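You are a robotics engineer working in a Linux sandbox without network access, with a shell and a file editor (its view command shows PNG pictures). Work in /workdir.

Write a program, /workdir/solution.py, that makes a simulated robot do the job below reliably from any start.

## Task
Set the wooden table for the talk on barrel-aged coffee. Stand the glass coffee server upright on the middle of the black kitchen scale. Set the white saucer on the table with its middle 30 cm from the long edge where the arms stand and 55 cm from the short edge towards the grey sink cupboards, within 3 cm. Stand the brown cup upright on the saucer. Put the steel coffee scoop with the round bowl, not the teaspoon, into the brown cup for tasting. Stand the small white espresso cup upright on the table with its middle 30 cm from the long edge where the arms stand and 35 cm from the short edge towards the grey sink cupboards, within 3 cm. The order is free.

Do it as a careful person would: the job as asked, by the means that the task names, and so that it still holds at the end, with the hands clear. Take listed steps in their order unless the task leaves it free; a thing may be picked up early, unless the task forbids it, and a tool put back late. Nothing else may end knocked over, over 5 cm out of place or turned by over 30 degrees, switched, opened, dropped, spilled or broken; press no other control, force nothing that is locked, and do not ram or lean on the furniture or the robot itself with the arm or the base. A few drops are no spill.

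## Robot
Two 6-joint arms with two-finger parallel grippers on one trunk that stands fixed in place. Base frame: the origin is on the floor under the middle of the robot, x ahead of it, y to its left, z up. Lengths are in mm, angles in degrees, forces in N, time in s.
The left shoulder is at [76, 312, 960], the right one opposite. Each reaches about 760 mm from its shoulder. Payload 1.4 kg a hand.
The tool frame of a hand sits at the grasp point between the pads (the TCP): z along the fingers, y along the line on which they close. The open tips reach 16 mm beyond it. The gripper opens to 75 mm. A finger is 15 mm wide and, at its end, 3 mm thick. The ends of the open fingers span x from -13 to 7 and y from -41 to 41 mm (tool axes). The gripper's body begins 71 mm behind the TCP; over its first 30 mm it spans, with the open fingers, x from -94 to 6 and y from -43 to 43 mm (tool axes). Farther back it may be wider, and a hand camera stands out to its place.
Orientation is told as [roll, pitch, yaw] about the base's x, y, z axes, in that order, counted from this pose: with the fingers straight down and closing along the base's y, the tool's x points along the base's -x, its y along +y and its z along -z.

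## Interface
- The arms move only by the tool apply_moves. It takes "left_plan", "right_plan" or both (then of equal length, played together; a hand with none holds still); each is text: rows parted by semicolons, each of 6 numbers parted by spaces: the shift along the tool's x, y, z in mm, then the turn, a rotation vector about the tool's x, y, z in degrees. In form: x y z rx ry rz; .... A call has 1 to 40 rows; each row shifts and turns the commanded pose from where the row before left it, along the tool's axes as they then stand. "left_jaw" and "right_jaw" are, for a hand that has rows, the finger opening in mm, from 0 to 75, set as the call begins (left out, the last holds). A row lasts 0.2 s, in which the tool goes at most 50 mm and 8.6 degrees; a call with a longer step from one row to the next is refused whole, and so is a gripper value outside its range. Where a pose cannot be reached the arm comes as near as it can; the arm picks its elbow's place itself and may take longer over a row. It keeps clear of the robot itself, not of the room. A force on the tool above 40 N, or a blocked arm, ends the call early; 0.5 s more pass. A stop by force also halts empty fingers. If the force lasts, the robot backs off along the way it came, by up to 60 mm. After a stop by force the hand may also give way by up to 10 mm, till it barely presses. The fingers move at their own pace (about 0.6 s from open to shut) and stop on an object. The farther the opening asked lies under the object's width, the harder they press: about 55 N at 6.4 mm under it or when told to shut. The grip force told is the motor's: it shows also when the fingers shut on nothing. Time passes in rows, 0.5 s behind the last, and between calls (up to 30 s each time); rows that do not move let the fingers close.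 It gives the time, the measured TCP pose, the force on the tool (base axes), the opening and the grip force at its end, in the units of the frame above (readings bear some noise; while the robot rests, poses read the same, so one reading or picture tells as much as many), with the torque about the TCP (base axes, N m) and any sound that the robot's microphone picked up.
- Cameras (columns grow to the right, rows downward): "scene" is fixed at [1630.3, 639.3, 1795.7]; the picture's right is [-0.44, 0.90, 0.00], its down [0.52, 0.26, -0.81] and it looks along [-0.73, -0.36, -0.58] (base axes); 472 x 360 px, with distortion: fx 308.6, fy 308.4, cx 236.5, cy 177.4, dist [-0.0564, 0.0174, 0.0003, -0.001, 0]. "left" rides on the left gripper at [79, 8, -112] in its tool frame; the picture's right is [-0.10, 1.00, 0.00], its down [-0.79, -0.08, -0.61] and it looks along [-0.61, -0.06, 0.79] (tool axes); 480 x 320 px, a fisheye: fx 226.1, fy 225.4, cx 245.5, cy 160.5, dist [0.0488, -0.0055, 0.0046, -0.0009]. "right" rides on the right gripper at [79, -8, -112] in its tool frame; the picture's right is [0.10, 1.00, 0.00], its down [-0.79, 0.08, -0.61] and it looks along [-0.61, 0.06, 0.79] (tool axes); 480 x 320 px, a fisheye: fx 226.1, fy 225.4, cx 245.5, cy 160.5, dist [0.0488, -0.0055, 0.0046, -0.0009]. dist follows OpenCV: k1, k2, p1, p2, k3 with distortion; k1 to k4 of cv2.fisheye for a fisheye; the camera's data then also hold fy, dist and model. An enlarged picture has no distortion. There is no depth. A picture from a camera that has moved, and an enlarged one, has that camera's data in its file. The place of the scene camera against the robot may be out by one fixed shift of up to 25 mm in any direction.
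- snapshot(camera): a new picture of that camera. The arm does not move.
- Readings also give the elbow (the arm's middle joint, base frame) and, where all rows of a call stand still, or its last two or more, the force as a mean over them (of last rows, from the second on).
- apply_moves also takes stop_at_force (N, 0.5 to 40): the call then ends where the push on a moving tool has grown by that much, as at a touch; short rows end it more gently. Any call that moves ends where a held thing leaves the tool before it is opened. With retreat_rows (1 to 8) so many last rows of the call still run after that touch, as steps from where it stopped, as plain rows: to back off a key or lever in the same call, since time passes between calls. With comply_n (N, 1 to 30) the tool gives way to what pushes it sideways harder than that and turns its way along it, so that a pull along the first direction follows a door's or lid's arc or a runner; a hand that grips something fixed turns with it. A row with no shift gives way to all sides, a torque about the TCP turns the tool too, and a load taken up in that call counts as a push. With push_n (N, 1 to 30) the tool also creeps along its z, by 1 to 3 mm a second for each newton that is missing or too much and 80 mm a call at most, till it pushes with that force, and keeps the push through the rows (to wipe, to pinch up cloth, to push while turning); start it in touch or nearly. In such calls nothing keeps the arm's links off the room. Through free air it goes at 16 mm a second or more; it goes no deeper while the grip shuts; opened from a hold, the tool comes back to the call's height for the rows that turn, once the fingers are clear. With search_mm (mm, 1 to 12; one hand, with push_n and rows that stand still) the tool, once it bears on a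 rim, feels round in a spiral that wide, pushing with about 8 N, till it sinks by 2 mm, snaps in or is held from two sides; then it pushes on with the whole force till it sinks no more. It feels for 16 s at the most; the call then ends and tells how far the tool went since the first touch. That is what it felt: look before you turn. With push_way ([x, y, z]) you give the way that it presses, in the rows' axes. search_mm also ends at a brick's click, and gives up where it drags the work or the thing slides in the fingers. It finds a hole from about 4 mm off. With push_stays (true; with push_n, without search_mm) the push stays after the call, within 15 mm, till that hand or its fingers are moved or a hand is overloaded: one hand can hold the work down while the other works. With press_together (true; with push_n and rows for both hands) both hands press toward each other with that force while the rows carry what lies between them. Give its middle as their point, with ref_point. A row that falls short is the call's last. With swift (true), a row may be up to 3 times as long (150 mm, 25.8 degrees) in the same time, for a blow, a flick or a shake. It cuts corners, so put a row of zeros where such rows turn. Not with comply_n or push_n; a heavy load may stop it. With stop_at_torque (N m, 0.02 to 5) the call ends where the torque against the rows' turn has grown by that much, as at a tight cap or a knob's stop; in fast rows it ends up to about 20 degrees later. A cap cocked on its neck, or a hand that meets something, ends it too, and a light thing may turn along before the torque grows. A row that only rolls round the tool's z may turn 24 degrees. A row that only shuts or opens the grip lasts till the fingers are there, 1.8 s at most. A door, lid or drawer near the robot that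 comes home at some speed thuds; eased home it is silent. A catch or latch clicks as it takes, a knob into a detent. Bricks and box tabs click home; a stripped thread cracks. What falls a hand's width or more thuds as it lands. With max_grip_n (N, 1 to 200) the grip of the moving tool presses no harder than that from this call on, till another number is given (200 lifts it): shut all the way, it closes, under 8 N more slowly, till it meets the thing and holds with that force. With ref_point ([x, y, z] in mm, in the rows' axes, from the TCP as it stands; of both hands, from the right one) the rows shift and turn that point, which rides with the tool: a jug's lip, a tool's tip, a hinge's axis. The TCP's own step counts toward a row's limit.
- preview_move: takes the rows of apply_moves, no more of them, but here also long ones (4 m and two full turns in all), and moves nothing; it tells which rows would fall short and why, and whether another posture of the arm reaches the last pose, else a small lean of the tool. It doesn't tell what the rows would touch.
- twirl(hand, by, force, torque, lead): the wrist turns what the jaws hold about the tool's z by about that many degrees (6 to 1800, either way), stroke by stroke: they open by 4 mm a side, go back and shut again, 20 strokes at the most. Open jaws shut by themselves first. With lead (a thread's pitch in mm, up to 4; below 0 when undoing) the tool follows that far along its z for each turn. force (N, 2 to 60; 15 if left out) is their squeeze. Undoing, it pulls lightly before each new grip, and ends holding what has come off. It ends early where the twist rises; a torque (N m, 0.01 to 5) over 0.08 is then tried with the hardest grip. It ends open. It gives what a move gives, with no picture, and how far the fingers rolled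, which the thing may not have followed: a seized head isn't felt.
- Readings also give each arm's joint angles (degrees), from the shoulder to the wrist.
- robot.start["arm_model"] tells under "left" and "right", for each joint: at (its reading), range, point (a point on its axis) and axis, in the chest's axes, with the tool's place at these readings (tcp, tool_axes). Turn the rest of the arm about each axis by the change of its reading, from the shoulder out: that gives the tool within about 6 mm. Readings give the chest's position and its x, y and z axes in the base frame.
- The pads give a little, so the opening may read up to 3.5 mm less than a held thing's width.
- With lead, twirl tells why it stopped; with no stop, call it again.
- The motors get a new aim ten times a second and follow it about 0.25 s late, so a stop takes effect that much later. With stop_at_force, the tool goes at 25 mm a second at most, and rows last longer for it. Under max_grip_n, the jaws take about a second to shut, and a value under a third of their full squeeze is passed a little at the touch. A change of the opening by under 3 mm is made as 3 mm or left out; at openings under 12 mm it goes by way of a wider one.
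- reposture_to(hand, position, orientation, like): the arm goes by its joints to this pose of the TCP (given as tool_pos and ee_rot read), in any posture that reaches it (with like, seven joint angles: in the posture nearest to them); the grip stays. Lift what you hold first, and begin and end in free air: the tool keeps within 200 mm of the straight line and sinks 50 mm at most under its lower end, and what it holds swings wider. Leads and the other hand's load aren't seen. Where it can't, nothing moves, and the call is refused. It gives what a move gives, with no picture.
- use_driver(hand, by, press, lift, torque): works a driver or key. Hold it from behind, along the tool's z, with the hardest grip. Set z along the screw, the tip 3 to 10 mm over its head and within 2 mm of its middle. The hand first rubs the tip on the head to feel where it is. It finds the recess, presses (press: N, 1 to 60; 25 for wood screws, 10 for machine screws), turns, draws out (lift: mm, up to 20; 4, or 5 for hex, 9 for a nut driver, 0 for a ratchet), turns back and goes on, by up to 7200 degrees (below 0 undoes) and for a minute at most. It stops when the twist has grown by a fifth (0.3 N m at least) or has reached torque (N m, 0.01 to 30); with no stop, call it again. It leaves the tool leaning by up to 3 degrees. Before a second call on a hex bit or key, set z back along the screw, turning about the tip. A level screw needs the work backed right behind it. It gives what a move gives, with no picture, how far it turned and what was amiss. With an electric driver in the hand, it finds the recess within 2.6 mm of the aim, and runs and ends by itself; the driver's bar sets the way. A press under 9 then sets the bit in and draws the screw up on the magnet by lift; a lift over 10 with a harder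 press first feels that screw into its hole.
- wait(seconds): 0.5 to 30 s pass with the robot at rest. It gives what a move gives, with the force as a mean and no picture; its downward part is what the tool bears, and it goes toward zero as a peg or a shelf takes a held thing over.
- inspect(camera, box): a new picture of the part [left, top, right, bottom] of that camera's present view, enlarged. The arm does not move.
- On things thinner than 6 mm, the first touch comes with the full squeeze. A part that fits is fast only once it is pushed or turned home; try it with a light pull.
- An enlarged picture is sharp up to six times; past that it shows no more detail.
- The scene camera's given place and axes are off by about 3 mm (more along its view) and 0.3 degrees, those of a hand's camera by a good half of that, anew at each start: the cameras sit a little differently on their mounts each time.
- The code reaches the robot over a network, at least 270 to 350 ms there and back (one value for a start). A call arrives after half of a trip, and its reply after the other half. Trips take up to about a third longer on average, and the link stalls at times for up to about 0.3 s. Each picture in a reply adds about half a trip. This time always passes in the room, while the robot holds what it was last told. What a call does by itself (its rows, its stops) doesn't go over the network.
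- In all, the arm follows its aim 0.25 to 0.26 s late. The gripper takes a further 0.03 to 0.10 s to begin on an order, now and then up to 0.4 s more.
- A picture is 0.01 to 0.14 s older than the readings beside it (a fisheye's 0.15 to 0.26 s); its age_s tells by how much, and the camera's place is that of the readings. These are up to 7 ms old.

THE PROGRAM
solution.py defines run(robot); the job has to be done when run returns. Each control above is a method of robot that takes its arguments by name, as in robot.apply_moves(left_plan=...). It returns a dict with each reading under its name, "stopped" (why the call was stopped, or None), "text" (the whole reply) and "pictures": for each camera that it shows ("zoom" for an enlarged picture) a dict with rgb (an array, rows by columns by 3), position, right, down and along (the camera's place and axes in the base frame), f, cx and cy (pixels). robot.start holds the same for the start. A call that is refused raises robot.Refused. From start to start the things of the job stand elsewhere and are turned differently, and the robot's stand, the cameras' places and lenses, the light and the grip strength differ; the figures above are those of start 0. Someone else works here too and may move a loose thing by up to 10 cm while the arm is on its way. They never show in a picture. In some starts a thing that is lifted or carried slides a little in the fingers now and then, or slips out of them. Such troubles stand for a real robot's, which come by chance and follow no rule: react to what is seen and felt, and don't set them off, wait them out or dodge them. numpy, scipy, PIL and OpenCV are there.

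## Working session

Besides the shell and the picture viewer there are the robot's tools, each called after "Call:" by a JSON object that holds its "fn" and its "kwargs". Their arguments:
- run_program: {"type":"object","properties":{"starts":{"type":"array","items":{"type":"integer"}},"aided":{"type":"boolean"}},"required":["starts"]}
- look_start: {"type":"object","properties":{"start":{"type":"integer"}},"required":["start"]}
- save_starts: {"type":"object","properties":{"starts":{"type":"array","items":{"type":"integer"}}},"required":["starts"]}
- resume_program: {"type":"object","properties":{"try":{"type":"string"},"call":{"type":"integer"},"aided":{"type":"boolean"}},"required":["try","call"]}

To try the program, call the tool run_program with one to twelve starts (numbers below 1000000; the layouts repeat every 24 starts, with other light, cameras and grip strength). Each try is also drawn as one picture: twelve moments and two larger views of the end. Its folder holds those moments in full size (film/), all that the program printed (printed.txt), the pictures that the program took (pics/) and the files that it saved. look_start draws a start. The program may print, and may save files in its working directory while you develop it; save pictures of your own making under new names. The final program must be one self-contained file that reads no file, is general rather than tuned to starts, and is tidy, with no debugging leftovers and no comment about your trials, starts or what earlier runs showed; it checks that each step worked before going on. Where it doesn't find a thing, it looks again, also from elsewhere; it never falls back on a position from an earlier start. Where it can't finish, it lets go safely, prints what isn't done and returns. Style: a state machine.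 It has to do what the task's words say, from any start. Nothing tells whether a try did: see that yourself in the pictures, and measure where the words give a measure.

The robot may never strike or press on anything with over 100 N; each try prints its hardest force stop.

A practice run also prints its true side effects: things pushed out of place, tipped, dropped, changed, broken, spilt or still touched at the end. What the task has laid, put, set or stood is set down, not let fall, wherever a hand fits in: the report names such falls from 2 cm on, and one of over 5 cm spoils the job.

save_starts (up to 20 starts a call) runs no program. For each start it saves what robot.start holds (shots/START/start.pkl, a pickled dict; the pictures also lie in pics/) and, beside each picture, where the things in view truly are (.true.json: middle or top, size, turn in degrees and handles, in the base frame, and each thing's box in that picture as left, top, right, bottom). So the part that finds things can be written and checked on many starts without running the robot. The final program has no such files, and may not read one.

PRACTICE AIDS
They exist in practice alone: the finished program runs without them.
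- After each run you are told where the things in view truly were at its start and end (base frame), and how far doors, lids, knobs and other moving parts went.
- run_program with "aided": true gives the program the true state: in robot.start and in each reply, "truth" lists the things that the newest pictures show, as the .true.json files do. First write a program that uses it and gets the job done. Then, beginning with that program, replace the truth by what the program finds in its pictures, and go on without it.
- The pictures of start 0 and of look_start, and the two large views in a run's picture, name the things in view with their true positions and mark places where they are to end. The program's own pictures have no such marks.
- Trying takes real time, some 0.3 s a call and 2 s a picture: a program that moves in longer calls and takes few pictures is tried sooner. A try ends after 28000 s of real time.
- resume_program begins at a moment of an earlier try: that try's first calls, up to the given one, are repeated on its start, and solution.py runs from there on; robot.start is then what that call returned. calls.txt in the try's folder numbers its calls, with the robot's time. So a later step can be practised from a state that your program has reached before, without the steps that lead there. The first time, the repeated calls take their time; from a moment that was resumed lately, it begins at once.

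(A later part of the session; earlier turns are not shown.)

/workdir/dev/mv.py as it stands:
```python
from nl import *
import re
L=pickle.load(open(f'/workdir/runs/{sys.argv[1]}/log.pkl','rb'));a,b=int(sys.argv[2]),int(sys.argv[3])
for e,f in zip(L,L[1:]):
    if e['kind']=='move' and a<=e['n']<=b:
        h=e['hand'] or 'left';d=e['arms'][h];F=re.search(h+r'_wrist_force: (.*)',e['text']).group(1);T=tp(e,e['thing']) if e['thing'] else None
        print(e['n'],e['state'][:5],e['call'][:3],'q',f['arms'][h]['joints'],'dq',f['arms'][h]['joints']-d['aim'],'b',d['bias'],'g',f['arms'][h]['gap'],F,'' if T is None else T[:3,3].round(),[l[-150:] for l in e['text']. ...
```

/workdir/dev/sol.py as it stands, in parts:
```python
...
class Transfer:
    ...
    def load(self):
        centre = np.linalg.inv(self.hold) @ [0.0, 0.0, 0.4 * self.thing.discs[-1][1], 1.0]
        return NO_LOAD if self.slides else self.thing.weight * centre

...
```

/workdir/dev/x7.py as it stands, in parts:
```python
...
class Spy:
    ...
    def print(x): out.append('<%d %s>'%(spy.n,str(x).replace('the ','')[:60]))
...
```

```bash
cd /workdir/dev; python3 t41.py 016_start44 | cut -c1-170 | head -14; python3 mv.py 016_start44 99 108 | cut -c1-200; python3 t41.py 016_start61 | cut -c1-170 | head -18; python3 mv.py 016_start61 100 112 | cut -c1-200; python3 mv.py 016_start56 111 130 | cut -c1-200; python3 - <<'E'
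import pickle
L=pickle.load(open('/workdir/runs/016_start56/log.pkl','rb'));last=None
for e in L:
    t=e['truth'].get('server lid')
    if t and t!=last: print(e['n'],e['state'],t.get('centre'),t.get('tilt'),e['truth']['coffee server']['centre'],e['truth']['coffee server'].get('tilt'))
    last=t
    if e['n']>150: break
E
```

```text
99 lift   dt 1.6 step  lag0 57 10.8 lag1 53 10.0 [-4.5, -0.7, -0.3] z61 {'tilt': 0}
100 lift   dt 2.3 step [ 2.5  0.3 16.9] lag0 70 11.4 lag1 54 9.4 [1.4, 0.0, -2.0] z76 {'tilt': 0}
101 lift   dt 1.1 step [-1.6  1.6  1.8] lag0 55 9.2 lag1 56 9.7 [-5.9, -2.6, -9.2] z75 {'tilt': 1}
104 watc   dt 2.4 step [-0.8  0.1  2.6] lag0 59 10.0 lag1 58 10.0 [-3.7, -1.4, -8.0] z75 {'tilt': 1}
105 carr   dt 2.5 step [61.8 25.8 24.2] lag0 113 10.1 lag1 53 9.0 [0.5, -0.5, -8.3] z94 {'tilt': 19}
106 lift   dt 1.2 step [0. 0. 0.] lag0 53 9.0 lag1 53 8.9 [1.1, -1.1, -4.7] z94 {'tilt': 19}
107 lift   dt 1.1 step [ 0.2  0.  -3.1] lag0 50 8.9 lag1 52 9.2 [-3.0, -1.1, -6.8] z93 {'tilt': 19}
108 lift   dt 1.1 step [ 0.5  0.8 -6.1] lag0 46 8.7 lag1 49 8.8 [-2.4, -1.5, -5.4] z89 {'tilt': 19}
109 watc   dt 1.1 step [-0.5  0.4 -3.9] lag0 45 8.4 lag1 46 8.5 [1.6, -1.0, -3.9] z87 {'tilt': 20}
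110 carr   dt 2.1 step [-40.9 -17.7 -19.2] lag0 43 8.5 lag1 40 7.0 [0.7, -0.5, -3.7] z73 {'tilt': 18}
111 watc   dt 1.1 step [-5.4 -5.  -5.6] lag0 36 5.9 lag1 36 6.1 [5.4, 1.8, -2.8] z73 {'tilt': 18}
112 watc   dt 1.2 step [-2.3 -1.6 -4.8] lag0 31 5.2 lag1 31 5.3 [6.0, 2.4, -3.4] z73 {'tilt': 18}
113 set_   dt 2.1 step [ -3.   -0.5 -25.7] lag0 13 5.2 lag1 11 2.5 [5.9, 2.0, -4.0] z71 {'tilt': 15}
114 set_   dt 3.0 step [0. 0. 0.] lag0 11 2.5 lag1 14 3.0 [0.9, 1.6, 2.2] z71 {'tilt': 15}
99 lift app q [  7.5  -0.5  44.1 -22.4 -15.6  15.2] dq [ 0.  -0.1 -0.2 -0.4  0.  -0.3] b [-0.3  0.4 -0.3 -0.9  0.4 -0.4] g 11.5 [1.4, 0.0, -2.0] [510. 243.  61.] []
100 lift app q [  9.5  -0.2  39.4 -16.7 -22.7  18.2] dq [-0.5  0.5  0.5 -1.5  0.9 -0.9] b [-0.3  0.4 -0.3 -0.9  0.4 -0.4] g 11.5 [-5.9, -2.6, -9.2] [507. 241.  76.] []
101 lift app q [  9.9  -0.2  38.9 -15.3 -23.4  19.2] dq [-0.1  0.5 -0.  -0.1  0.2  0.1] b [ 0.1  0.  -0.6  0.3 -0.3  0.3] g 11.5 [-3.7, -1.4, -8.0] [505. 243.  75.] []
104 watch app q [ 10.   -0.3  38.8 -15.1 -23.5  19.2] dq [ 0.   0.4 -0.1  0.1  0.1  0.1] b [ 0.2 -0.4 -0.6  0.3 -0.4  0.2] g 11.5 [0.5, -0.5, -8.3] [505. 243.  75.] []
105 carry app q [ 11.9  11.2  20.2  -9.1 -24.9  19.1] dq [ 0.1 -0.5 -0.1 -0.2 -0.6 -0.3] b [ 0.2 -0.4 -0.6  0.3 -0.4  0.2] g 10.5 [1.1, -1.1, -4.7] [567. 268.  94.] []
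106 lift app q [ 11.9  11.2  20.1  -9.1 -24.9  19.1] dq [ 0.1 -0.5 -0.2 -0.2 -0.6 -0.3] b [ 0.2 -0.4 -0.6  0.3 -0.4  0.2] g 10.5 [-3.0, -1.1, -6.8] [568. 268.  94.] []
107 lift app q [ 11.9  11.4  20.2  -9.1 -24.9  19.1] dq [ 0.1 -0.5 -0.6  0.4 -0.6 -0.3] b [ 0.2 -0.4 -0.6  0.3 -0.4  0.2] g 10.5 [-2.4, -1.5, -5.4] [568. 268.  93.] []
108 lift app q [ 11.9  11.8  20.2  -9.3 -24.9  19.5] dq [ 0.1 -0.1 -0.6  0.2 -0.6  0.1] b [ 0.1  0.1 -0.2 -0.   0.   0.5] g 10.5 [1.6, -1.0, -3.9] [568. 269.  89.] []
95 lift   dt 1.4 step  lag0 39 11.9 lag1 36 10.7 [-0.6, -0.7, -0.4] z61 {'tilt': 0}
96 lift   dt 1.8 step [ 1.4  3.2 25.7] lag0 61 11.2 lag1 38 10.8 [2.1, 4.5, -1.8] z85 {'tilt': 1}
97 lift   dt 1.0 step [1.9 2.  0.4] lag0 39 10.5 lag1 39 11.0 [-3.4, -5.0, -7.7] z85 {'tilt': 0}
100 watc   dt 2.5 step [ 1.  -0.7  0.8] lag0 40 11.0 lag1 38 11.1 [-3.9, -3.6, -7.7] z86 {'tilt': 1}
101 carr   dt 2.5 step [67.3 28.5 14.7] lag0 99 12.2 lag1 40 11.4 [-6.7, -6.1, -8.5] z95 {'tilt': 1}
104 watc   dt 2.5 step [-0.7  2.3 -2.2] lag0 38 11.0 lag1 38 11.2 [3.2, 3.2, -5.6] z94 {'tilt': 1}
105 carr   dt 1.6 step [10.5  4.9 12. ] lag0 54 11.1 lag1 41 11.5 [1.0, -0.6, -5.0] z103 {'tilt': 1}
108 carr   dt 2.9 step [10.9  5.2  5.9] lag0 52 11.4 lag1 31 8.0 [0.1, 1.0, -5.5] z84 {'tilt': 38}
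109 lift   dt 1.1 step [0. 0. 0.] lag0 31 8.0 lag1 31 8.0 [-4.7, -5.6, -7.0] z84 {'tilt': 38}
110 lift   dt 1.1 step [ 0.4  0.1 -4.4] lag0 26 8.0 lag1 27 8.0 [-3.5, -1.4, -6.2] z84 {'tilt': 38}
111 lift   dt 1.4 step [ -4.5  -2.7 -11.9] lag0 15 5.1 lag1 15 4.6 [-0.8, 0.4, -1.8] z84 {'tilt': 37}
112 watc   dt 1.5 step [ -5.1  -1.8 -11.1] lag0 7 1.8 lag1 7 1.7 [5.2, 6.3, 2.8] z83 {'tilt': 37}
113 carr   dt 2.0 step [-34.3 -15.2 -20.3] lag0 44 5.6 lag1 18 4.6 [-2.7, -0.7, -2.2] z80 {'tilt': 33}
114 watc   dt 1.7 step [-11.3  -6.2 -10.4] lag0 32 9.4 lag1 16 4.2 [4.0, 2.6, 0.8] z76 {'tilt': 25}
115 watc   dt 1.0 step [ 2.1 -0.8 -1.6] lag0 16 4.1 lag1 12 3.2 [-2.3, -1.5, -1.6] z75 {'tilt': 24}
116 set_   dt 2.0 step [ -3.4  -0.9 -25.3] lag0 29 3.3 lag1 15 2.5 [-0.6, 0.5, -2.2] z71 {'tilt': 16}
117 set_   dt 3.5 step [0. 0. 0.] lag0 15 2.5 lag1 7 1.1 [-0.2, 3.1, 4.7] z67 {'tilt': 11}
166 lift   dt 1.5 step  lag0 36 12.2 lag1 33 10.7 [1.3, 1.6, 0.6] z60 {'tilt': 1}
100 watch app q [ 14.8   7.9  17.7  43.4 -69.1  60.5] dq [ 0.1  0.2 -0.5  0.7  0.3  0.4] b [ 0.1  0.6 -1.5  1.2 -0.4  0.3] g 11.8 [-6.7, -6.1, -8.5] [514. 273.  86.] []
101 carry app q [ 15.3  15.5   8.7  28.5 -66.9  42.9] dq [-0.2  0.3 -0.6  0.1 -0.8  0. ] b [ 0.1  0.6 -1.5  1.2 -0.4  0.3] g 11.8 [3.2, 3.2, -5.6] [581. 305.  95.] []
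104 watch app q [ 15.5  15.5   8.7  28.5 -66.4  42.9] dq [-0.   0.3 -0.6  0.1 -0.3  0. ] b [ 0.3  0.4 -0.9  1.1  0.3  0.3] g 11.8 [1.0, -0.6, -5.0] [581. 307.  94.] []
105 carry app q [ 15.7  16.2   5.9  28.8 -65.7  40.7] dq [ 0.  -0.  -0.   0.3 -0.4  0.3] b [ 0.3  0.4 -0.9  1.1  0.3  0.3] g 11.8 [0.1, 1.0, -5.5] [589. 313. 103.] []
108 carry app q [ 16.   17.3   2.4  26.5 -64.8  39.8] dq [ 0.2 -0.3 -1.1 -1.  -0.2  1.7] b [ 0.3  0.4 -0.9  1.1  0.3  0.3] g 10.3 [-4.7, -5.6, -7.0] [605. 291.  84.] []
109 lift app q [ 16.   17.3   2.4  26.5 -64.8  39.8] dq [ 0.2 -0.3 -1.1 -1.  -0.2  1.7] b [ 0.3  0.4 -0.9  1.1  0.3  0.3] g 9.9 [-3.5, -1.4, -6.2] [605. 291.  84.] []
110 lift app q [ 16.   17.4   2.4  26.4 -64.8  39.8] dq [ 0.2 -0.3 -1.9 -0.2 -0.2  1.7] b [ 0.3  0.4 -0.9  1.1  0.3  0.3] g 9.9 [-0.8, 0.4, -1.8] [605. 291.  84.] []
111 lift app q [ 16.   17.2   3.6  24.  -65.4  38.5] dq [ 0.2 -0.5 -0.7 -2.6 -0.8  0.4] b [ 0.1  0.6  0.6  1.3  0.5 -1.1] g 10.3 [5.2, 6.3, 2.8] [606. 292.  84.] []
112 watch app q [ 16.   17.2   3.8  24.2 -65.5  39.1] dq [ 0.2 -0.5 -0.5 -2.4 -0.9  1. ] b [-0.   1.   1.1  3.4  1.2 -1.5] g 9.9 [-2.7, -0.7, -2.2] [606. 292.  83.] []
111 grasp app q [ 34.    5.5  35.1 -14.2  24.   -6.2] dq [-0.   0.2 -0.4  0.1  0.2  0.6] b [ 0.3  1.  -0.6 -1.  -1.2 -0.1] g 11.1 [-1.9, -0.6, 0.8] [465.  -5.  60.] []
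112 lift app q [ 34.1   5.4  35.1 -15.1  23.   -6.9] dq [ 0.1  0.1 -0.4 -0.8 -0.8 -0.1] b [ 0.3  1.  -0.6 -1.  -1.2 -0.1] g 11.1 [-1.3, -3.1, -5.6] [469.  -7.  63.] []
113 lift app q [ 34.    4.6  34.5 -12.5  22.3  -6.8] dq [ 0.1  2.1  0.9 -2.7 -0.8 -0.3] b [ 0.3  1.  -0.6 -1.  -1.2 -0.1] g 11.1 [-0.9, -0.1, -10.3] [468. -11.  63.] []
114 lift app q [34.   2.7 33.6 -9.8 22.3 -6.8] dq [ 0.1  0.2 -0.  -0.  -0.8 -0.3] b [ 0.2 -0.7 -1.3  1.2 -0.5  0.2] g 11.1 [-3.1, -2.0, -9.7] [465. -13.  76.] []
117 watch app q [34.   2.6 33.6 -9.7 23.  -6.5] dq [ 0.1  0.1 -0.   0.1 -0.1 -0. ] b [ 0.1 -0.8 -1.3  1.2  0.2  0.4] g 11.1 [-0.1, -0.4, -7.9] [463. -11.  76.] []
118 carry app q [33.9  9.  18.3 -6.2 22.2 -6.9] dq [-0.1 -2.3 -0.6 -2.2 -0.  -0.9] b [ 0.1 -0.8 -1.3  1.2  0.2  0.4] g 10.1 [-6.6, -4.9, -0.6] [494.  31.  85.] []
119 lift app q [33.9  9.  18.3 -6.2 22.2 -6.9] dq [-0.1 -2.3 -0.6 -2.2 -0.  -0.9] b [ 0.1 -0.8 -1.3  1.2  0.2  0.4] g 10.1 [-4.3, -4.4, 0.3] [494.  31.  85.] []
120 lift app q [33.9  9.3 18.3 -6.7 22.2 -6.9] dq [-0.1 -2.4 -1.5 -1.4 -0.  -0.9] b [ 0.1 -0.8 -1.3  1.2  0.2  0.4] g 10.1 [-3.0, -2.9, -1.0] [496.  32.  85.] []
121 lift app q [34.  10.1 18.5 -8.7 22.3 -6.3] dq [-0.  -1.6 -1.3 -3.4  0.1 -0.3] b [ 0.2  1.1 -0.1  2.4  0.2  1.1] g 10.1 [-3.3, -3.2, -0.5] [499.  36.  85.] []
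122 watch app q [34.1 10.2 18.6 -8.7 22.3 -6.3] dq [ 0.1 -1.5 -1.2 -3.4  0.1 -0.3] b [0.3 2.3 1.  5.1 0.1 1.4] g 10.1 [-4.7, -3.5, 3.2] [500.  36.  85.] []
123 carry app q [ 34.    5.3  29.6 -17.8  23.   -7.5] dq [ 0.1  0.7 -1.8 -8.1  0.  -1.1] b [0.3 2.3 1.  5.1 0.1 1.4] g 10.1 [4.3, 3.0, 0.2] [484.  27.  82.] []
124 watch app q [ 34.    4.4  31.1 -17.7  23.3  -7.3] dq [ 0.1 -0.2 -0.3 -8.   0.3 -0.9] b [0.2 1.8 2.4 6.  0.1 2.2] g 10.3 [4.0, 3.1, 0.4] [481.  24.  80.] []
125 watch app q [ 33.9   4.4  31.2 -17.6  23.2  -6.9] dq [ 0.  -0.2 -0.2 -7.9  0.2 -0.5] b [ 0.1  1.9  2.7  6.  -0.2  3. ] g 10.1 [2.7, 2.3, 0.9] [480.  23.  80.] []
126 set_d app q [ 33.9   4.1  35.3 -24.   23.8  -6.4] dq [ 0.  -2.2 -0.6 -8.2  0.8  0. ] b [ 0.1  1.9  2.7  6.  -0.2  3. ] g 10.1 [-1.6, -1.5, 6.9] [477.  22.  78.] []
127 set_d app q [ 34.5   4.8  36.8 -19.5  26.7  -3.9] dq [ 0.6 -1.5  0.9 -3.7  3.7  2.5] b [ 0.1  1.9  2.7  6.  -0.2  3. ] g 10.9 [-4.3, -2.5, 10.1] [459.   9.  65.] []
128 let_g app q [ 34.2   6.2  36.7 -16.3  26.3  -3.4] dq [ 0.3 -0.1  0.8 -0.5  3.3  3. ] b [ 0.1  1.9  2.7  6.  -0.2  3. ] g 25.4 [-1.4, 1.2, 5.2] [460.   3.  60.] []
129 let_g app q [ 34.2   6.2  36.7 -16.3  26.3  -3.4] dq [ 0.3 -0.1  0.8 -0.5  3.3  3. ] b [ 0.1  1.9  2.7  6.  -0.2  3. ] g 25.4 [-2.0, 1.0, 5.5] [460.   3.  60.] []
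130 let_g app q [ 34.2   6.2  36.6 -16.1  26.2  -3.4] dq [ 0.3  0.4  1.3 -1.3  3.2  3. ] b [ 0.1  1.9  2.7  6.  -0.2  3. ] g 25.4 [0.2, 0.3, 2.8] [460.   3.  60.] []
1 unfold [472.0, -4.0, 1017.0] 0 [461.0, -3.0, 960.0] 0
105 grasp [473.0, -4.0, 1017.0] 0 [462.0, -3.0, 960.0] 0
106 grasp [473.0, -3.0, 1017.0] 0 [462.0, -3.0, 960.0] 0
110 grasp [473.0, -1.0, 1018.0] 1 [462.0, -1.0, 960.0] 1
112 lift [476.0, -2.0, 1021.0] 2 [466.0, -3.0, 963.0] 2
113 lift [475.0, -6.0, 1021.0] 2 [465.0, -7.0, 963.0] 2
114 lift [472.0, -8.0, 1034.0] 2 [462.0, -9.0, 976.0] 2
115 watch [472.0, -8.0, 1033.0] 2 [461.0, -9.0, 975.0] 2
116 watch [472.0, -8.0, 1034.0] 2 [462.0, -9.0, 976.0] 2
117 watch [471.0, -6.0, 1034.0] 2 [460.0, -7.0, 976.0] 2
118 carry [522.0, 67.0, 1020.0] 48 [491.0, 32.0, 985.0] 44
120 lift [523.0, 68.0, 1020.0] 49 [493.0, 33.0, 985.0] 44
121 lift [527.0, 71.0, 1020.0] 49 [496.0, 37.0, 985.0] 43
122 watch [527.0, 71.0, 1020.0] 50 [497.0, 37.0, 985.0] 43
123 carry [507.0, 57.0, 1024.0] 54 [482.0, 28.0, 982.0] 34
124 watch [501.0, 52.0, 1025.0] 55 [478.0, 25.0, 980.0] 30
125 watch [501.0, 51.0, 1025.0] 55 [477.0, 24.0, 980.0] 30
126 set_down [496.0, 48.0, 1025.0] 58 [474.0, 23.0, 978.0] 27
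127 set_down [470.0, 17.0, 1019.0] 62 [456.0, 13.0, 965.0] 6
128 let_go [469.0, 4.0, 1015.0] 60 [457.0, 7.0, 960.0] 0
129 let_go [469.0, 4.0, 1015.0] 60 [457.0, 7.0, 960.0] 0
130 let_go [469.0, 4.0, 1015.0] 61 [457.0, 7.0, 960.0] 0
131 let_go [447.0, -28.0, 1014.0] 61 [434.0, -28.0, 960.0] 0
132 back_off [436.0, -35.0, 1014.0] 62 [424.0, -34.0, 960.0] 0
134 look_around [436.0, -35.0, 1014.0] 63 [424.0, -33.0, 960.0] 0
```

View /workdir/runs/016_start56/film.png

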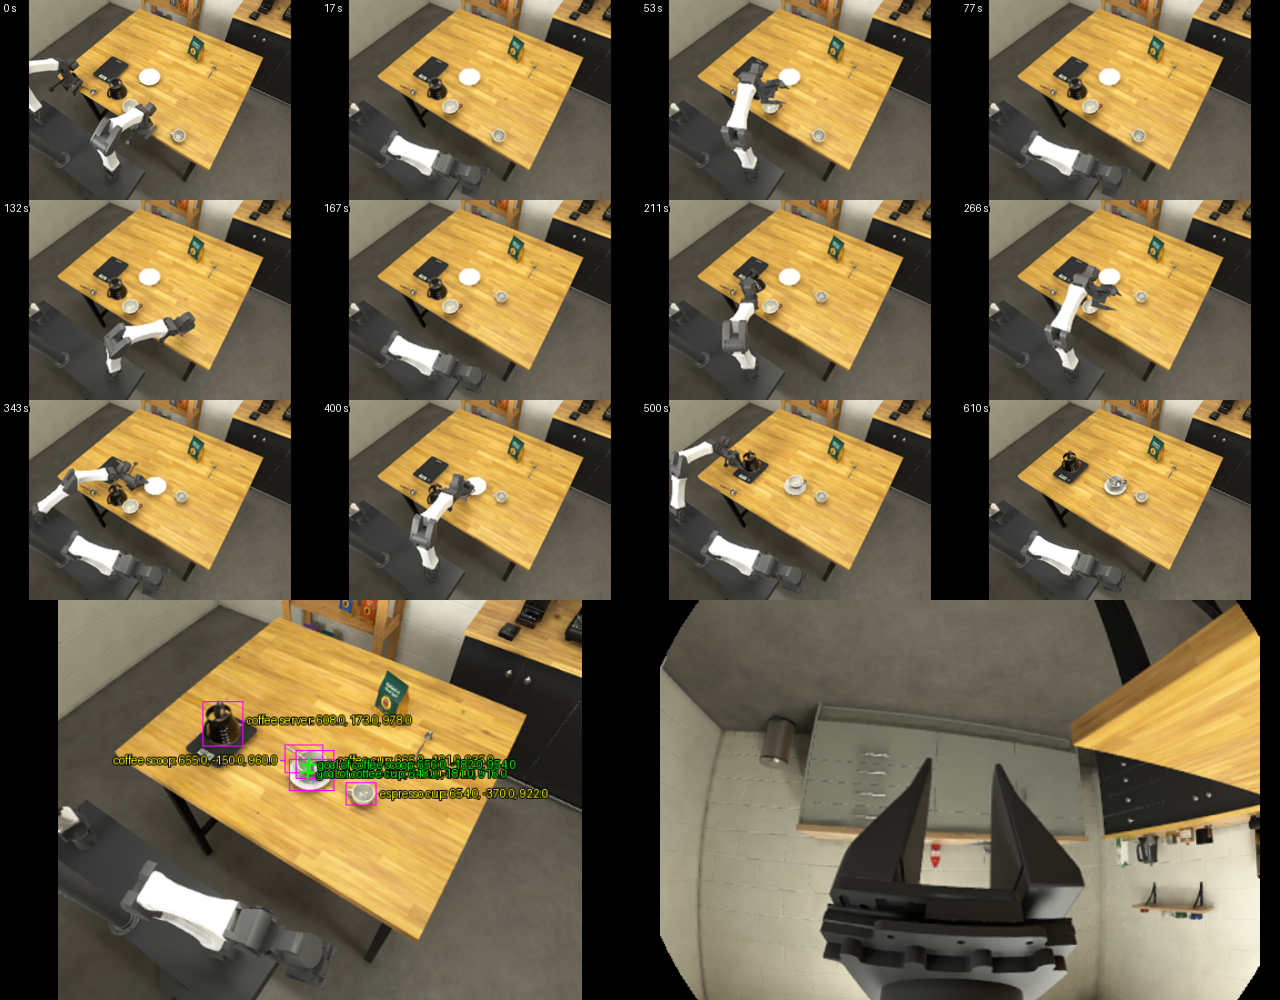

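```bash
cd /workdir; wc -l src/*.py; cat src/00_head.py src/10_arm.py
```

```text
   90 src/00_head.py
  151 src/10_arm.py
  231 src/20_pics.py
   59 src/25_grips.py
  256 src/30_things.py
  127 src/40_rig.py
  298 src/50_plan.py
  142 src/55_scene.py
  380 src/60_job.py
 1734 total
"""Set the table for the coffee talk.

The work is done in the table frame: x, y as in the robot's base frame, z above the table top,
in mm and degrees.  The scene camera is fitted to the table's edges and maps the wood grain.
The hand cameras find their true place on that map, which corrects the soft arms' readings.
A state machine then moves one thing at a time and checks each step by sight and by feel.
"""
import contextlib
import copy
import itertools
from dataclasses import dataclass, field, replace
from enum import Enum

import cv2
import numpy as np
from scipy.ndimage import maximum_filter1d
from scipy.spatial.transform import Rotation

TABLE_HEIGHT = 900.0
TABLE_SIZE = np.array([1000.0, 1200.0])
TABLE_THICKNESS = 40.0
HANDS = ("left", "right")


# ---------------------------------------------------------------- geometry

def shift(x=0.0, y=0.0, z=0.0):
    """Translation as a 4x4 pose; arrays give a stack of poses."""
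    x, y, z = np.broadcast_arrays(x, y, z)
    pose = np.tile(np.eye(4), x.shape + (1, 1))
    pose[..., 0, 3], pose[..., 1, 3], pose[..., 2, 3] = x, y, z
    return pose


def turn(axis, degrees):
    """Rotation about "x", "y" or "z" as a 4x4 pose; an array gives a stack of poses."""
    angle = np.radians(degrees)
    i, j = {"x": (1, 2), "y": (2, 0), "z": (0, 1)}[axis]
    pose = np.tile(np.eye(4), np.shape(angle) + (1, 1))
    pose[..., i, i] = pose[..., j, j] = np.cos(angle)
    pose[..., j, i] = np.sin(angle)
    pose[..., i, j] = -np.sin(angle)
    return pose


def apply(pose, points):
    """Points (m, 3) under a pose or a stack of poses."""
    return points @ np.swapaxes(pose[..., :3, :3], -1, -2) + pose[..., None, :3, 3]


def nudge(pose, change):
    """The pose shifted by change[:3] and turned about itself by change[3:], in table axes."""
    change = np.asarray(change, float)
    moved = np.array(np.broadcast_to(pose, change.shape[:-1] + (4, 4)))
    moved[..., :3, :3] = Rotation.from_rotvec(change[..., 3:], degrees=True).as_matrix() @ pose[:3, :3]
    moved[..., :3, 3] += change[..., :3]
    return moved


def difference(start, end):
    """The change with which nudge() leads from start to end."""
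    spin = Rotation.from_matrix(end[..., :3, :3] @ np.swapaxes(start[..., :3, :3], -1, -2))
    return np.concatenate([end[..., :3, 3] - start[..., :3, 3], spin.as_rotvec(degrees=True)], -1)


def norm(vectors):
    return np.linalg.norm(vectors, axis=-1)


def wrap(degrees):
    return (degrees + 180.0) % 360.0 - 180.0


def heading(vector):
    return np.degrees(np.arctan2(vector[..., 1], vector[..., 0]))


def grid(*axes):
    """All combinations of the values, one flat array for each axis."""
    return [values.ravel() for values in np.meshgrid(*axes, indexing="ij")]


def ring(radius, height, angles):
    angles = np.radians(angles)
    return np.stack([radius * np.cos(angles), radius * np.sin(angles), np.full(len(angles), height)], -1)


DOWN = turn("y", 180.0)


# ---------------------------------------------------------------- the arms

UPPER_ARM, FOREARM, FOREARM_RISE, WRIST = 264.0, 245.0, 60.0, 74.0
TOOL_OFFSET = np.array([44.0, 0.0, 166.3])
JOINT_LOW = np.array([-147.0, -87.0, -70.0, -87.0, -87.0, -117.0])
JOINT_HIGH = np.array([147.0, 117.0, 84.0, 87.0, 87.0, 117.0])
STIFFNESS = np.array([80.0, 100.0, 90.0, 10.0, 10.0, 10.0])
ERROR_SPREAD = np.array([1.0, 1.0, 1.0, 3.0, 3.0, 4.0, 15.0, 15.0, 5.0])
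NO_LOAD = np.zeros(4)


def link_frames(side, joints):
    """Frames of shoulder, elbow, wrist pitch, wrist yaw and tool; side is 1 left, -1 right."""
    q = np.moveaxis(joints, -1, 0)
    shoulder = shift(60.0, 300.0 * side, 960.0 - TABLE_HEIGHT) @ turn("z", q[0]) @ shift(20.0) @ turn("y", q[1])
    elbow = shoulder @ shift(z=UPPER_ARM) @ turn("y", q[2])
    pitch = elbow @ shift(FOREARM, 0.0, FOREARM_RISE) @ turn("y", q[3])
    yaw = pitch @ shift(WRIST) @ turn("z", q[4])
    tool = yaw @ turn("x", q[5]) @ turn("y", 90.0) @ shift(*TOOL_OFFSET)
    return shoulder, elbow, pitch, yaw, tool


def solve_joints(side, tool):
    """Joint angles for tool poses; the elbow is stretched where the arm is too short."""
    wrist = tool[..., :3, 3] - tool[..., :3, :3] @ TOOL_OFFSET - [60.0, 300.0 * side, 960.0 - TABLE_HEIGHT]
    swing = heading(wrist)
    rest = turn("z", -swing) @ tool @ turn("y", -90.0)
    pitch = np.arctan2(-rest[..., 2, 0], rest[..., 0, 0])
    yaw = np.arcsin(np.clip(rest[..., 1, 0], -1.0, 1.0))
    roll = np.arctan2(-rest[..., 1, 2], rest[..., 1, 1])
    out = norm(wrist[..., :2]) - 20.0 - WRIST * np.cos(pitch)
    up = wrist[..., 2] + WRIST * np.sin(pitch)
    span, lower = np.hypot(out, up), np.hypot(FOREARM, FOREARM_RISE)
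    bend = np.arccos(np.minimum((UPPER_ARM ** 2 + span ** 2 - lower ** 2) / (2 * UPPER_ARM * span), 1.0))
    lean = np.arctan2(out, up) - bend
    slope = np.arctan2(FOREARM_RISE, FOREARM) - np.arctan2(up - UPPER_ARM * np.cos(lean), out - UPPER_ARM * np.sin(lean))
    return np.stack([swing, *np.degrees([lean, slope - lean, pitch - slope, yaw, roll])], -1)


def gripper_parts(gap):
    """Points on the edges of the two fingers and of the gripper's body, in the tool frame."""
    finger = np.array([(x, gap / 2 + y, z) for xs, thickness, z in (((-8.0, 7.0), 3.5, 17.0), ((-90.0, 7.0), 24.0, -58.0),
                                                                    ((-90.0, 7.0), 24.0, -71.0))
                       for x in xs for y in (0.0, thickness)])
    body = np.stack(grid([-94.0, 6.0], [-50.0, 50.0], [-62.0, -125.0]), -1)
    return [np.linspace(corners[:, None], corners[None], 8).reshape(-1, 3)
            for corners in (finger, finger * [1, -1, 1], body)]


class Arm:
    """One arm: its readings, its commanded pose, and how its true pose differs from the readings."""

    def __init__(self, robot, hand):
        self.hand = hand
        self.side = 1.0 if hand == "left" else -1.0
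        self.take_readings(robot.start)
        self.start_afresh()
        self.mount = np.linalg.inv(self.read_pose) @ camera_pose(robot.start["pictures"][hand])
        self.error = np.zeros(9)
        self.sightings = []

    def start_afresh(self):
        """Take the measured pose for the commanded one."""
        self.command, self.aim = self.read_pose, self.joints
        self.bias, self.load = np.zeros(6), NO_LOAD

    def take_readings(self, reply):
        roll, pitch, yaw = reply[f"{self.hand}_ee_rot"]
        place = np.array(reply[f"{self.hand}_tool_pos"]) - [0.0, 0.0, TABLE_HEIGHT]
        self.read_pose = shift(*place) @ turn("z", yaw) @ turn("y", pitch) @ turn("x", roll) @ DOWN
        self.readings = list(reply[f"{self.hand}_joint angles"])
        q, side = self.readings, self.side
        self.joints = np.array([-side * q[0], q[1], q[3] - 90.0, q[4], side * (q[5] - 90.0), -side * q[6]])
        self.gap = reply[f"{self.hand}_finger_gap"]

    def joints_of(self, shot):
        """The joint readings that belong to a picture of the hand camera."""
        return solve_joints(self.side, camera_pose(shot) @ np.linalg.inv(self.mount))

    def frames(self, joints, error=None):
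        """True link frames at these joint readings."""
        error = self.error if error is None else error
        return [shift(*error[6:]) @ frame for frame in link_frames(self.side, joints + error[:6])]

    def pose(self, joints=None):
        return self.frames(self.joints if joints is None else joints)[-1]

    def solve(self, pose):
        """Joint readings at which the tool truly has this pose."""
        return solve_joints(self.side, shift(*-self.error[6:]) @ pose) - self.error[:6]

    def solve_near(self, pose, most_lean=9.0):
        """Like solve, but the tool leans forward where the wrist cannot bend further down."""
        joints, leaned, lean = self.solve(pose), np.array(pose), 0.0
        for _ in range(3):
            lean = np.clip(lean + 0.8 * (joints[..., 3] - JOINT_HIGH[3] + 3.0), 0.0, most_lean)
            if not np.any(lean):
                break
            swing = joints[..., 0]
            leaned[..., :3, :3] = (turn("z", swing) @ turn("y", -lean) @ turn("z", -swing) @ pose)[..., :3, :3]
            joints = self.solve(leaned)
        return joints

    def learn(self, joints, camera, spread):
        """Fit the joint and base errors to all measured poses of the hand camera, trusting outliers less."""
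        floor = np.diag(np.array([1.0, 1.0, 1.0, 0.2, 0.2, 0.2]) ** 2)
        self.sightings.append((joints, camera, np.linalg.inv(4.0 * spread + floor)))
        joints, cameras, sureness = (np.array(values) for values in zip(*self.sightings))
        for tolerance in (1000.0, 100.0, 30.0, 10.0, 10.0, 10.0):
            poses = [self.frames(joints, self.error + step)[-1] @ self.mount
                     for step in np.vstack([np.zeros(9), 0.1 * np.eye(9)])]
            slope = np.stack([difference(poses[0], moved) for moved in poses[1:]], -1) / 0.1
            miss = difference(poses[0], cameras)
            weight = 1.0 / (1.0 + np.einsum("ni,nij,nj->n", miss, sureness, miss) / tolerance)
            trusted = np.einsum("n,nik,nij->nkj", weight, slope, sureness)
            self.error = self.error + np.linalg.solve(
                np.einsum("nkj,njl->kl", trusted, slope) + np.diag(ERROR_SPREAD ** -2.0),
                np.einsum("nkj,nj->k", trusted, miss) - self.error / ERROR_SPREAD ** 2)

    def sag(self, joints, loads):
        """What the joints give under loads: weight times its centre (x, y, z, 1) in the tool frame."""
        heights = link_frames(self.side, joints[:, None] + 0.1 * np.vstack([np.zeros(6), np.eye(6)]))[-1][..., 2, :]
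        energy = np.einsum("nki,ni->nk", heights, loads) / 1000.0
        return np.degrees((energy[:, 1:] - energy[:, :1]) / np.radians(0.1) / STIFFNESS)

    def command_rows(self, path):
        """Rows for apply_moves through these joint angles; the commanded pose moves on to their end."""
        rows = []
        for pose in link_frames(self.side, path)[-1]:
            step = np.round(difference(np.eye(4), np.linalg.inv(self.command) @ pose), 2)
            rows.append(" ".join(f"{value:.2f}" for value in step))
            self.command = self.command @ nudge(np.eye(4), step)
        return ";".join(rows)


def pace(side, waypoints, step):
    """Joint angles for each row along the waypoints, at most step mm apart, easing in and out."""
    knots = np.arange(len(waypoints))
    fine = np.linspace(0, knots[-1], 24 * knots[-1] + 1)
    joints = np.stack([np.interp(fine, knots, values) for values in waypoints.T], -1)
    poses = link_frames(side, joints)[-1]
    change = difference(poses[:-1], poses[1:])
    length = np.r_[0.0, np.cumsum(np.maximum(norm(change[:, :3]), 5.7 * norm(change[:, 3:])) + 1e-6)]
    speeds = np.ones(1)
    while speeds.sum() * step < length[-1]:
        count = np.arange(len(speeds) + 1)
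        speeds = np.minimum(1.0, 0.4 * (1 + np.minimum(count, count[::-1])))
    along = np.cumsum(speeds) / speeds.sum() * length[-1]
    return np.stack([np.interp(along, length, values) for values in joints.T], -1)
```

```bash
cd /workdir; cat src/40_rig.py src/25_grips.py
```

```text
# ---------------------------------------------------------------- the robot's controls

class Interrupted(Exception):
    """A move was stopped, or a check on the way failed."""


class Rig:
    """Moves the arms and takes pictures whose poses are known in the table frame."""

    def __init__(self, robot):
        self.robot = robot
        self.arms = [Arm(robot, hand) for hand in HANDS]
        self.overview = None
        self.table = None

    def take_readings(self, reply):
        for arm in self.arms:
            arm.take_readings(reply)

    def move(self, arm, path, step=44.0, jaw=None, bias=None, load=None):
        """Take an arm through a list of joint angles; a new bias or load is blended in on the way."""
        waypoints = np.vstack([arm.aim, path])
        biases = np.linspace(arm.bias, arm.bias if bias is None else bias, len(waypoints))
        loads = np.linspace(arm.load, arm.load if load is None else load, len(waypoints))
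        commanded = np.clip(waypoints + biases + arm.sag(waypoints, loads), JOINT_LOW, JOINT_HIGH)
        commanded[0] = solve_joints(arm.side, arm.command)
        rows = pace(arm.side, commanded, step)
        arm.aim, arm.bias, arm.load = waypoints[-1], biases[-1], loads[-1]
        options = {} if jaw is None else {f"{arm.hand}_jaw": float(jaw)}
        for first in range(0, len(rows), 40):
            options[f"{arm.hand}_plan"] = arm.command_rows(rows[first:first + 40])
            try:
                reply = self.robot.apply_moves(**options)
            except self.robot.Refused as refusal:
                self.halt(arm, refusal)
            self.take_readings(reply)
            if reply["stopped"] or "out of reach" in reply["text"]:
                self.halt(arm, reply["stopped"] or f"the {arm.hand} arm cannot reach its aim")
        if abs(arm.joints - arm.aim).max() > 15.0:
            self.halt(arm, f"the {arm.hand} arm fell short")

    def halt(self, arm, reason):
        """Make the pose where a move broke off the commanded one, and report the trouble."""
        arm.start_afresh()
        angles = Rotation.from_matrix((arm.command @ DOWN)[:3, :3]).as_euler("xyz", degrees=True)
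        position = arm.command[:3, 3] + [0.0, 0.0, TABLE_HEIGHT]
        with contextlib.suppress(self.robot.Refused):
            self.take_readings(self.robot.reposture_to(hand=arm.hand, position=position.tolist(),
                                                       orientation=angles.tolist(), like=arm.readings))
        raise Interrupted(reason)

    def settle(self, arm, rounds=3):
        """Add to the command until the soft arm stands where it was sent."""
        for _ in range(rounds):
            miss = difference(arm.pose(), arm.pose(arm.aim))
            if norm(miss[:3]) < 1.5 and norm(miss[3:]) < 1.0:
                return
            self.move(arm, [arm.aim], step=15.0, bias=np.clip(arm.bias + 0.8 * (arm.aim - arm.joints), -6.0, 6.0))

    def glide(self, arm, pose, step, most_lean=9.0, **options):
        """Take the tool along a straight line from where it was last sent to this pose."""
        start = arm.pose(arm.aim)
        line = nudge(start, np.linspace(0.2, 1.0, 5)[:, None] * difference(start, pose))
        self.move(arm, arm.solve_near(line, most_lean), step, **options)

    def jaws(self, arm, opening):
        """Open or shut the fingers and give them time to get there."""
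        self.move(arm, [arm.aim], jaw=opening)
        self.move(arm, [arm.aim])

    def find_table(self):
        """Fit the scene camera to the table and map the grain."""
        shot = self.robot.snapshot(camera="scene")["pictures"]["scene"]
        self.overview = Picture(shot, camera_pose(shot))
        self.table = Table(self.overview)
        pictures = self.scan(800.0)
        self.table.fit_edges([self.overview] + pictures)
        self.table.start_map()
        for picture in pictures:
            self.table.add_to_map(picture)

    def enlarge(self, low, high):
        """An enlarged scene picture of the box between two pixels, with the arms left out."""
        height, width = self.overview.visible.shape
        size = np.minimum(np.ceil(high - low), [width, height])
        low = np.clip(np.floor(low), 0, [width, height] - size)
        reply = self.robot.inspect(camera="scene", box=[int(value) for value in (*low, *(low + size))])
        return Picture(reply["pictures"]["zoom"], self.table.camera).without(
            [body for arm in self.arms for body in arm_outlines(arm)])

    def close_up(self, place, reach=110.0):
        """An enlarged scene picture of what stands around this place."""
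        corners = np.stack(grid([-reach, reach], [-reach, reach], [0.0, 130.0]), -1) + [*place, 0.0]
        pixels = self.overview.project(corners, self.table.camera)
        return self.enlarge(pixels.min(0), pixels.max(0))

    def scan(self, depth):
        """Enlarged scene pictures that cover the table up to this far from the arms' edge."""
        x, y = grid(np.arange(-30.0, depth, 30.0), np.arange(-30.0, TABLE_SIZE[1] + 31.0, 30.0))
        pixels = self.overview.project(np.stack([x + self.table.corner[0], y + self.table.corner[1], 0 * x], -1))
        height, width = self.overview.visible.shape
        pixels = pixels[((pixels > 0) & (pixels < [width, height])).all(1)]
        size = np.array([width, height]) * np.clip(self.overview.shot["f"] / 1100.0, 0.2, 0.34)
        pictures = []
        while len(pixels) > 6:
            top = pixels[:, 1].min()
            low = np.array([pixels[pixels[:, 1] < top + size[1] - 12, 0].min(), top]) - 4
            pictures.append(self.enlarge(low, low + size))
            pixels = pixels[~((pixels > low) & (pixels < low + size - 8)).all(1)]
        return pictures

    def look(self, arm):
        """A picture of the hand camera, with the hand itself left out."""
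        return self.hand_picture(arm, self.robot.snapshot(camera=arm.hand)["pictures"][arm.hand])

    @staticmethod
    def hand_picture(arm, shot):
        tool = arm.pose(arm.joints_of(shot))
        return Picture(shot, tool @ arm.mount).without([(apply(tool, part), 0.0) for part in gripper_parts(arm.gap)])

    def calibrate(self, arm, picture):
        """Correct what is known of the arm's true pose by the grain in a picture of its camera."""
        fit = self.table.locate(picture)
        if fit is not None:
            arm.learn(arm.joints_of(picture.shot), *fit)


# ---------------------------------------------------------------- ways to hold the things

@dataclass
class Grips:
    """Ways to hold a thing: tool poses in its frame, at the hold and just before it, and their costs.

    The first `sliding` of them are too weak to lift it, and only slide it over the table.
    """
    holds: np.ndarray
    entries: np.ndarray
    costs: np.ndarray
    opening: float
    sliding: int = 0


def leaning(tilt, lowest=None):
    """Tool pose with the fingers tilted from the vertical towards +x, their lowest corner at a height."""
    angle = np.radians(tilt)
    height = 0.0 if lowest is None else lowest + 16.0 * np.cos(angle) + 7.0 * abs(np.sin(angle))
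    return shift(z=height) @ turn("y", -np.asarray(tilt)) @ DOWN


def wall_grips(radius, height, flare, depth):
    """A cup is pinched by its wall, away from the handle, with the fingers tilted along the wall."""
    around, way, tilt = grid(np.arange(60.0, 301.0, 15.0), [-90.0, 90.0], [0.0, 15.0, 30.0, 40.0, 48.0, 56.0])
    wall = turn("z", around) @ shift(radius, 0.0, height) @ turn("y", flare) @ turn("z", way)
    holds = wall @ shift(-9.0 * (1.0 - tilt / 50.0)) @ leaning(tilt, -depth)
    return Grips(holds, shift(z=depth + 18.0) @ holds, 0.2 * ((tilt - 30.0) / 26.0) ** 2, 34.0)


def rim_grips():
    """The saucer is pinched by its rim, one finger under it, with the fingers along its slope."""
    around, roll = grid(np.arange(0.0, 360.0, 7.5), [-90.0, 90.0])
    hold = leaning(62.0) @ turn("z", roll)
    return Grips(turn("z", around) @ shift(-62.0, 0.0, 23.0) @ hold,
                 turn("z", around) @ shift(-102.0, 0.0, 31.0) @ hold, 0.0 * roll, 27.0)


def handle_grips():
    """The server is lifted with one finger through its handle; a pinch across the handle can turn it."""
    tilt, roll, x, z = np.array([(55, 0, 62, 64), (40, 0, 68, 62), (0, 180, 76, 75), (-15, 180, 79, 78),
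                                 (-26, 180, 81, 82), (-34, 180, 82, 90), (-41, 180, 79, 96)]).T
    across = shift(x, 0.0, z) @ turn("z", 180.0) @ leaning(tilt) @ turn("z", roll) @ shift(z=-16.0)
    way, skew, slope = grid([-1.0, 1.0], [30.0, 22.0, 14.0, 5.0], [70.0, 67.0])
    tip = shift(np.minimum(14.0, 10.0 + 0.3 * skew), 0.0, -17.0) @ leaning(slope) @ shift(-7.0, 0.0, -16.0)
    through = shift(79.0, 0.0, 72.0) @ turn("y", -8.0) @ turn("z", way * (90.0 + skew)) @ tip
    holds = np.concatenate([across, through])
    costs = np.r_[1.0 + 0.0 * tilt, ((skew - 16.0) / 13.0) ** 2 + (70.0 - slope) / 6.0]
    return Grips(holds, holds @ shift(z=-48.0), costs, 26.0, sliding=len(across))


def stem_grips():
    """The scoop is held across its handle, near the end, with the fingers' backs clear of its bowl."""
    way, tilt = grid([0.0, 180.0], [-30.0, -15.0, 0.0, 15.0, 30.0, 45.0])
    way, tilt = (values[(way == 0.0) | (tilt > -30.0)] for values in (way, tilt))
    holds = shift(100.0) @ turn("z", way) @ shift(-10.0 * np.sin(np.radians(tilt))) @ leaning(tilt, 1.5)
    return Grips(holds, holds @ shift(z=-40.0), 0.1 * (tilt / 45.0) ** 2, 36.0)
```

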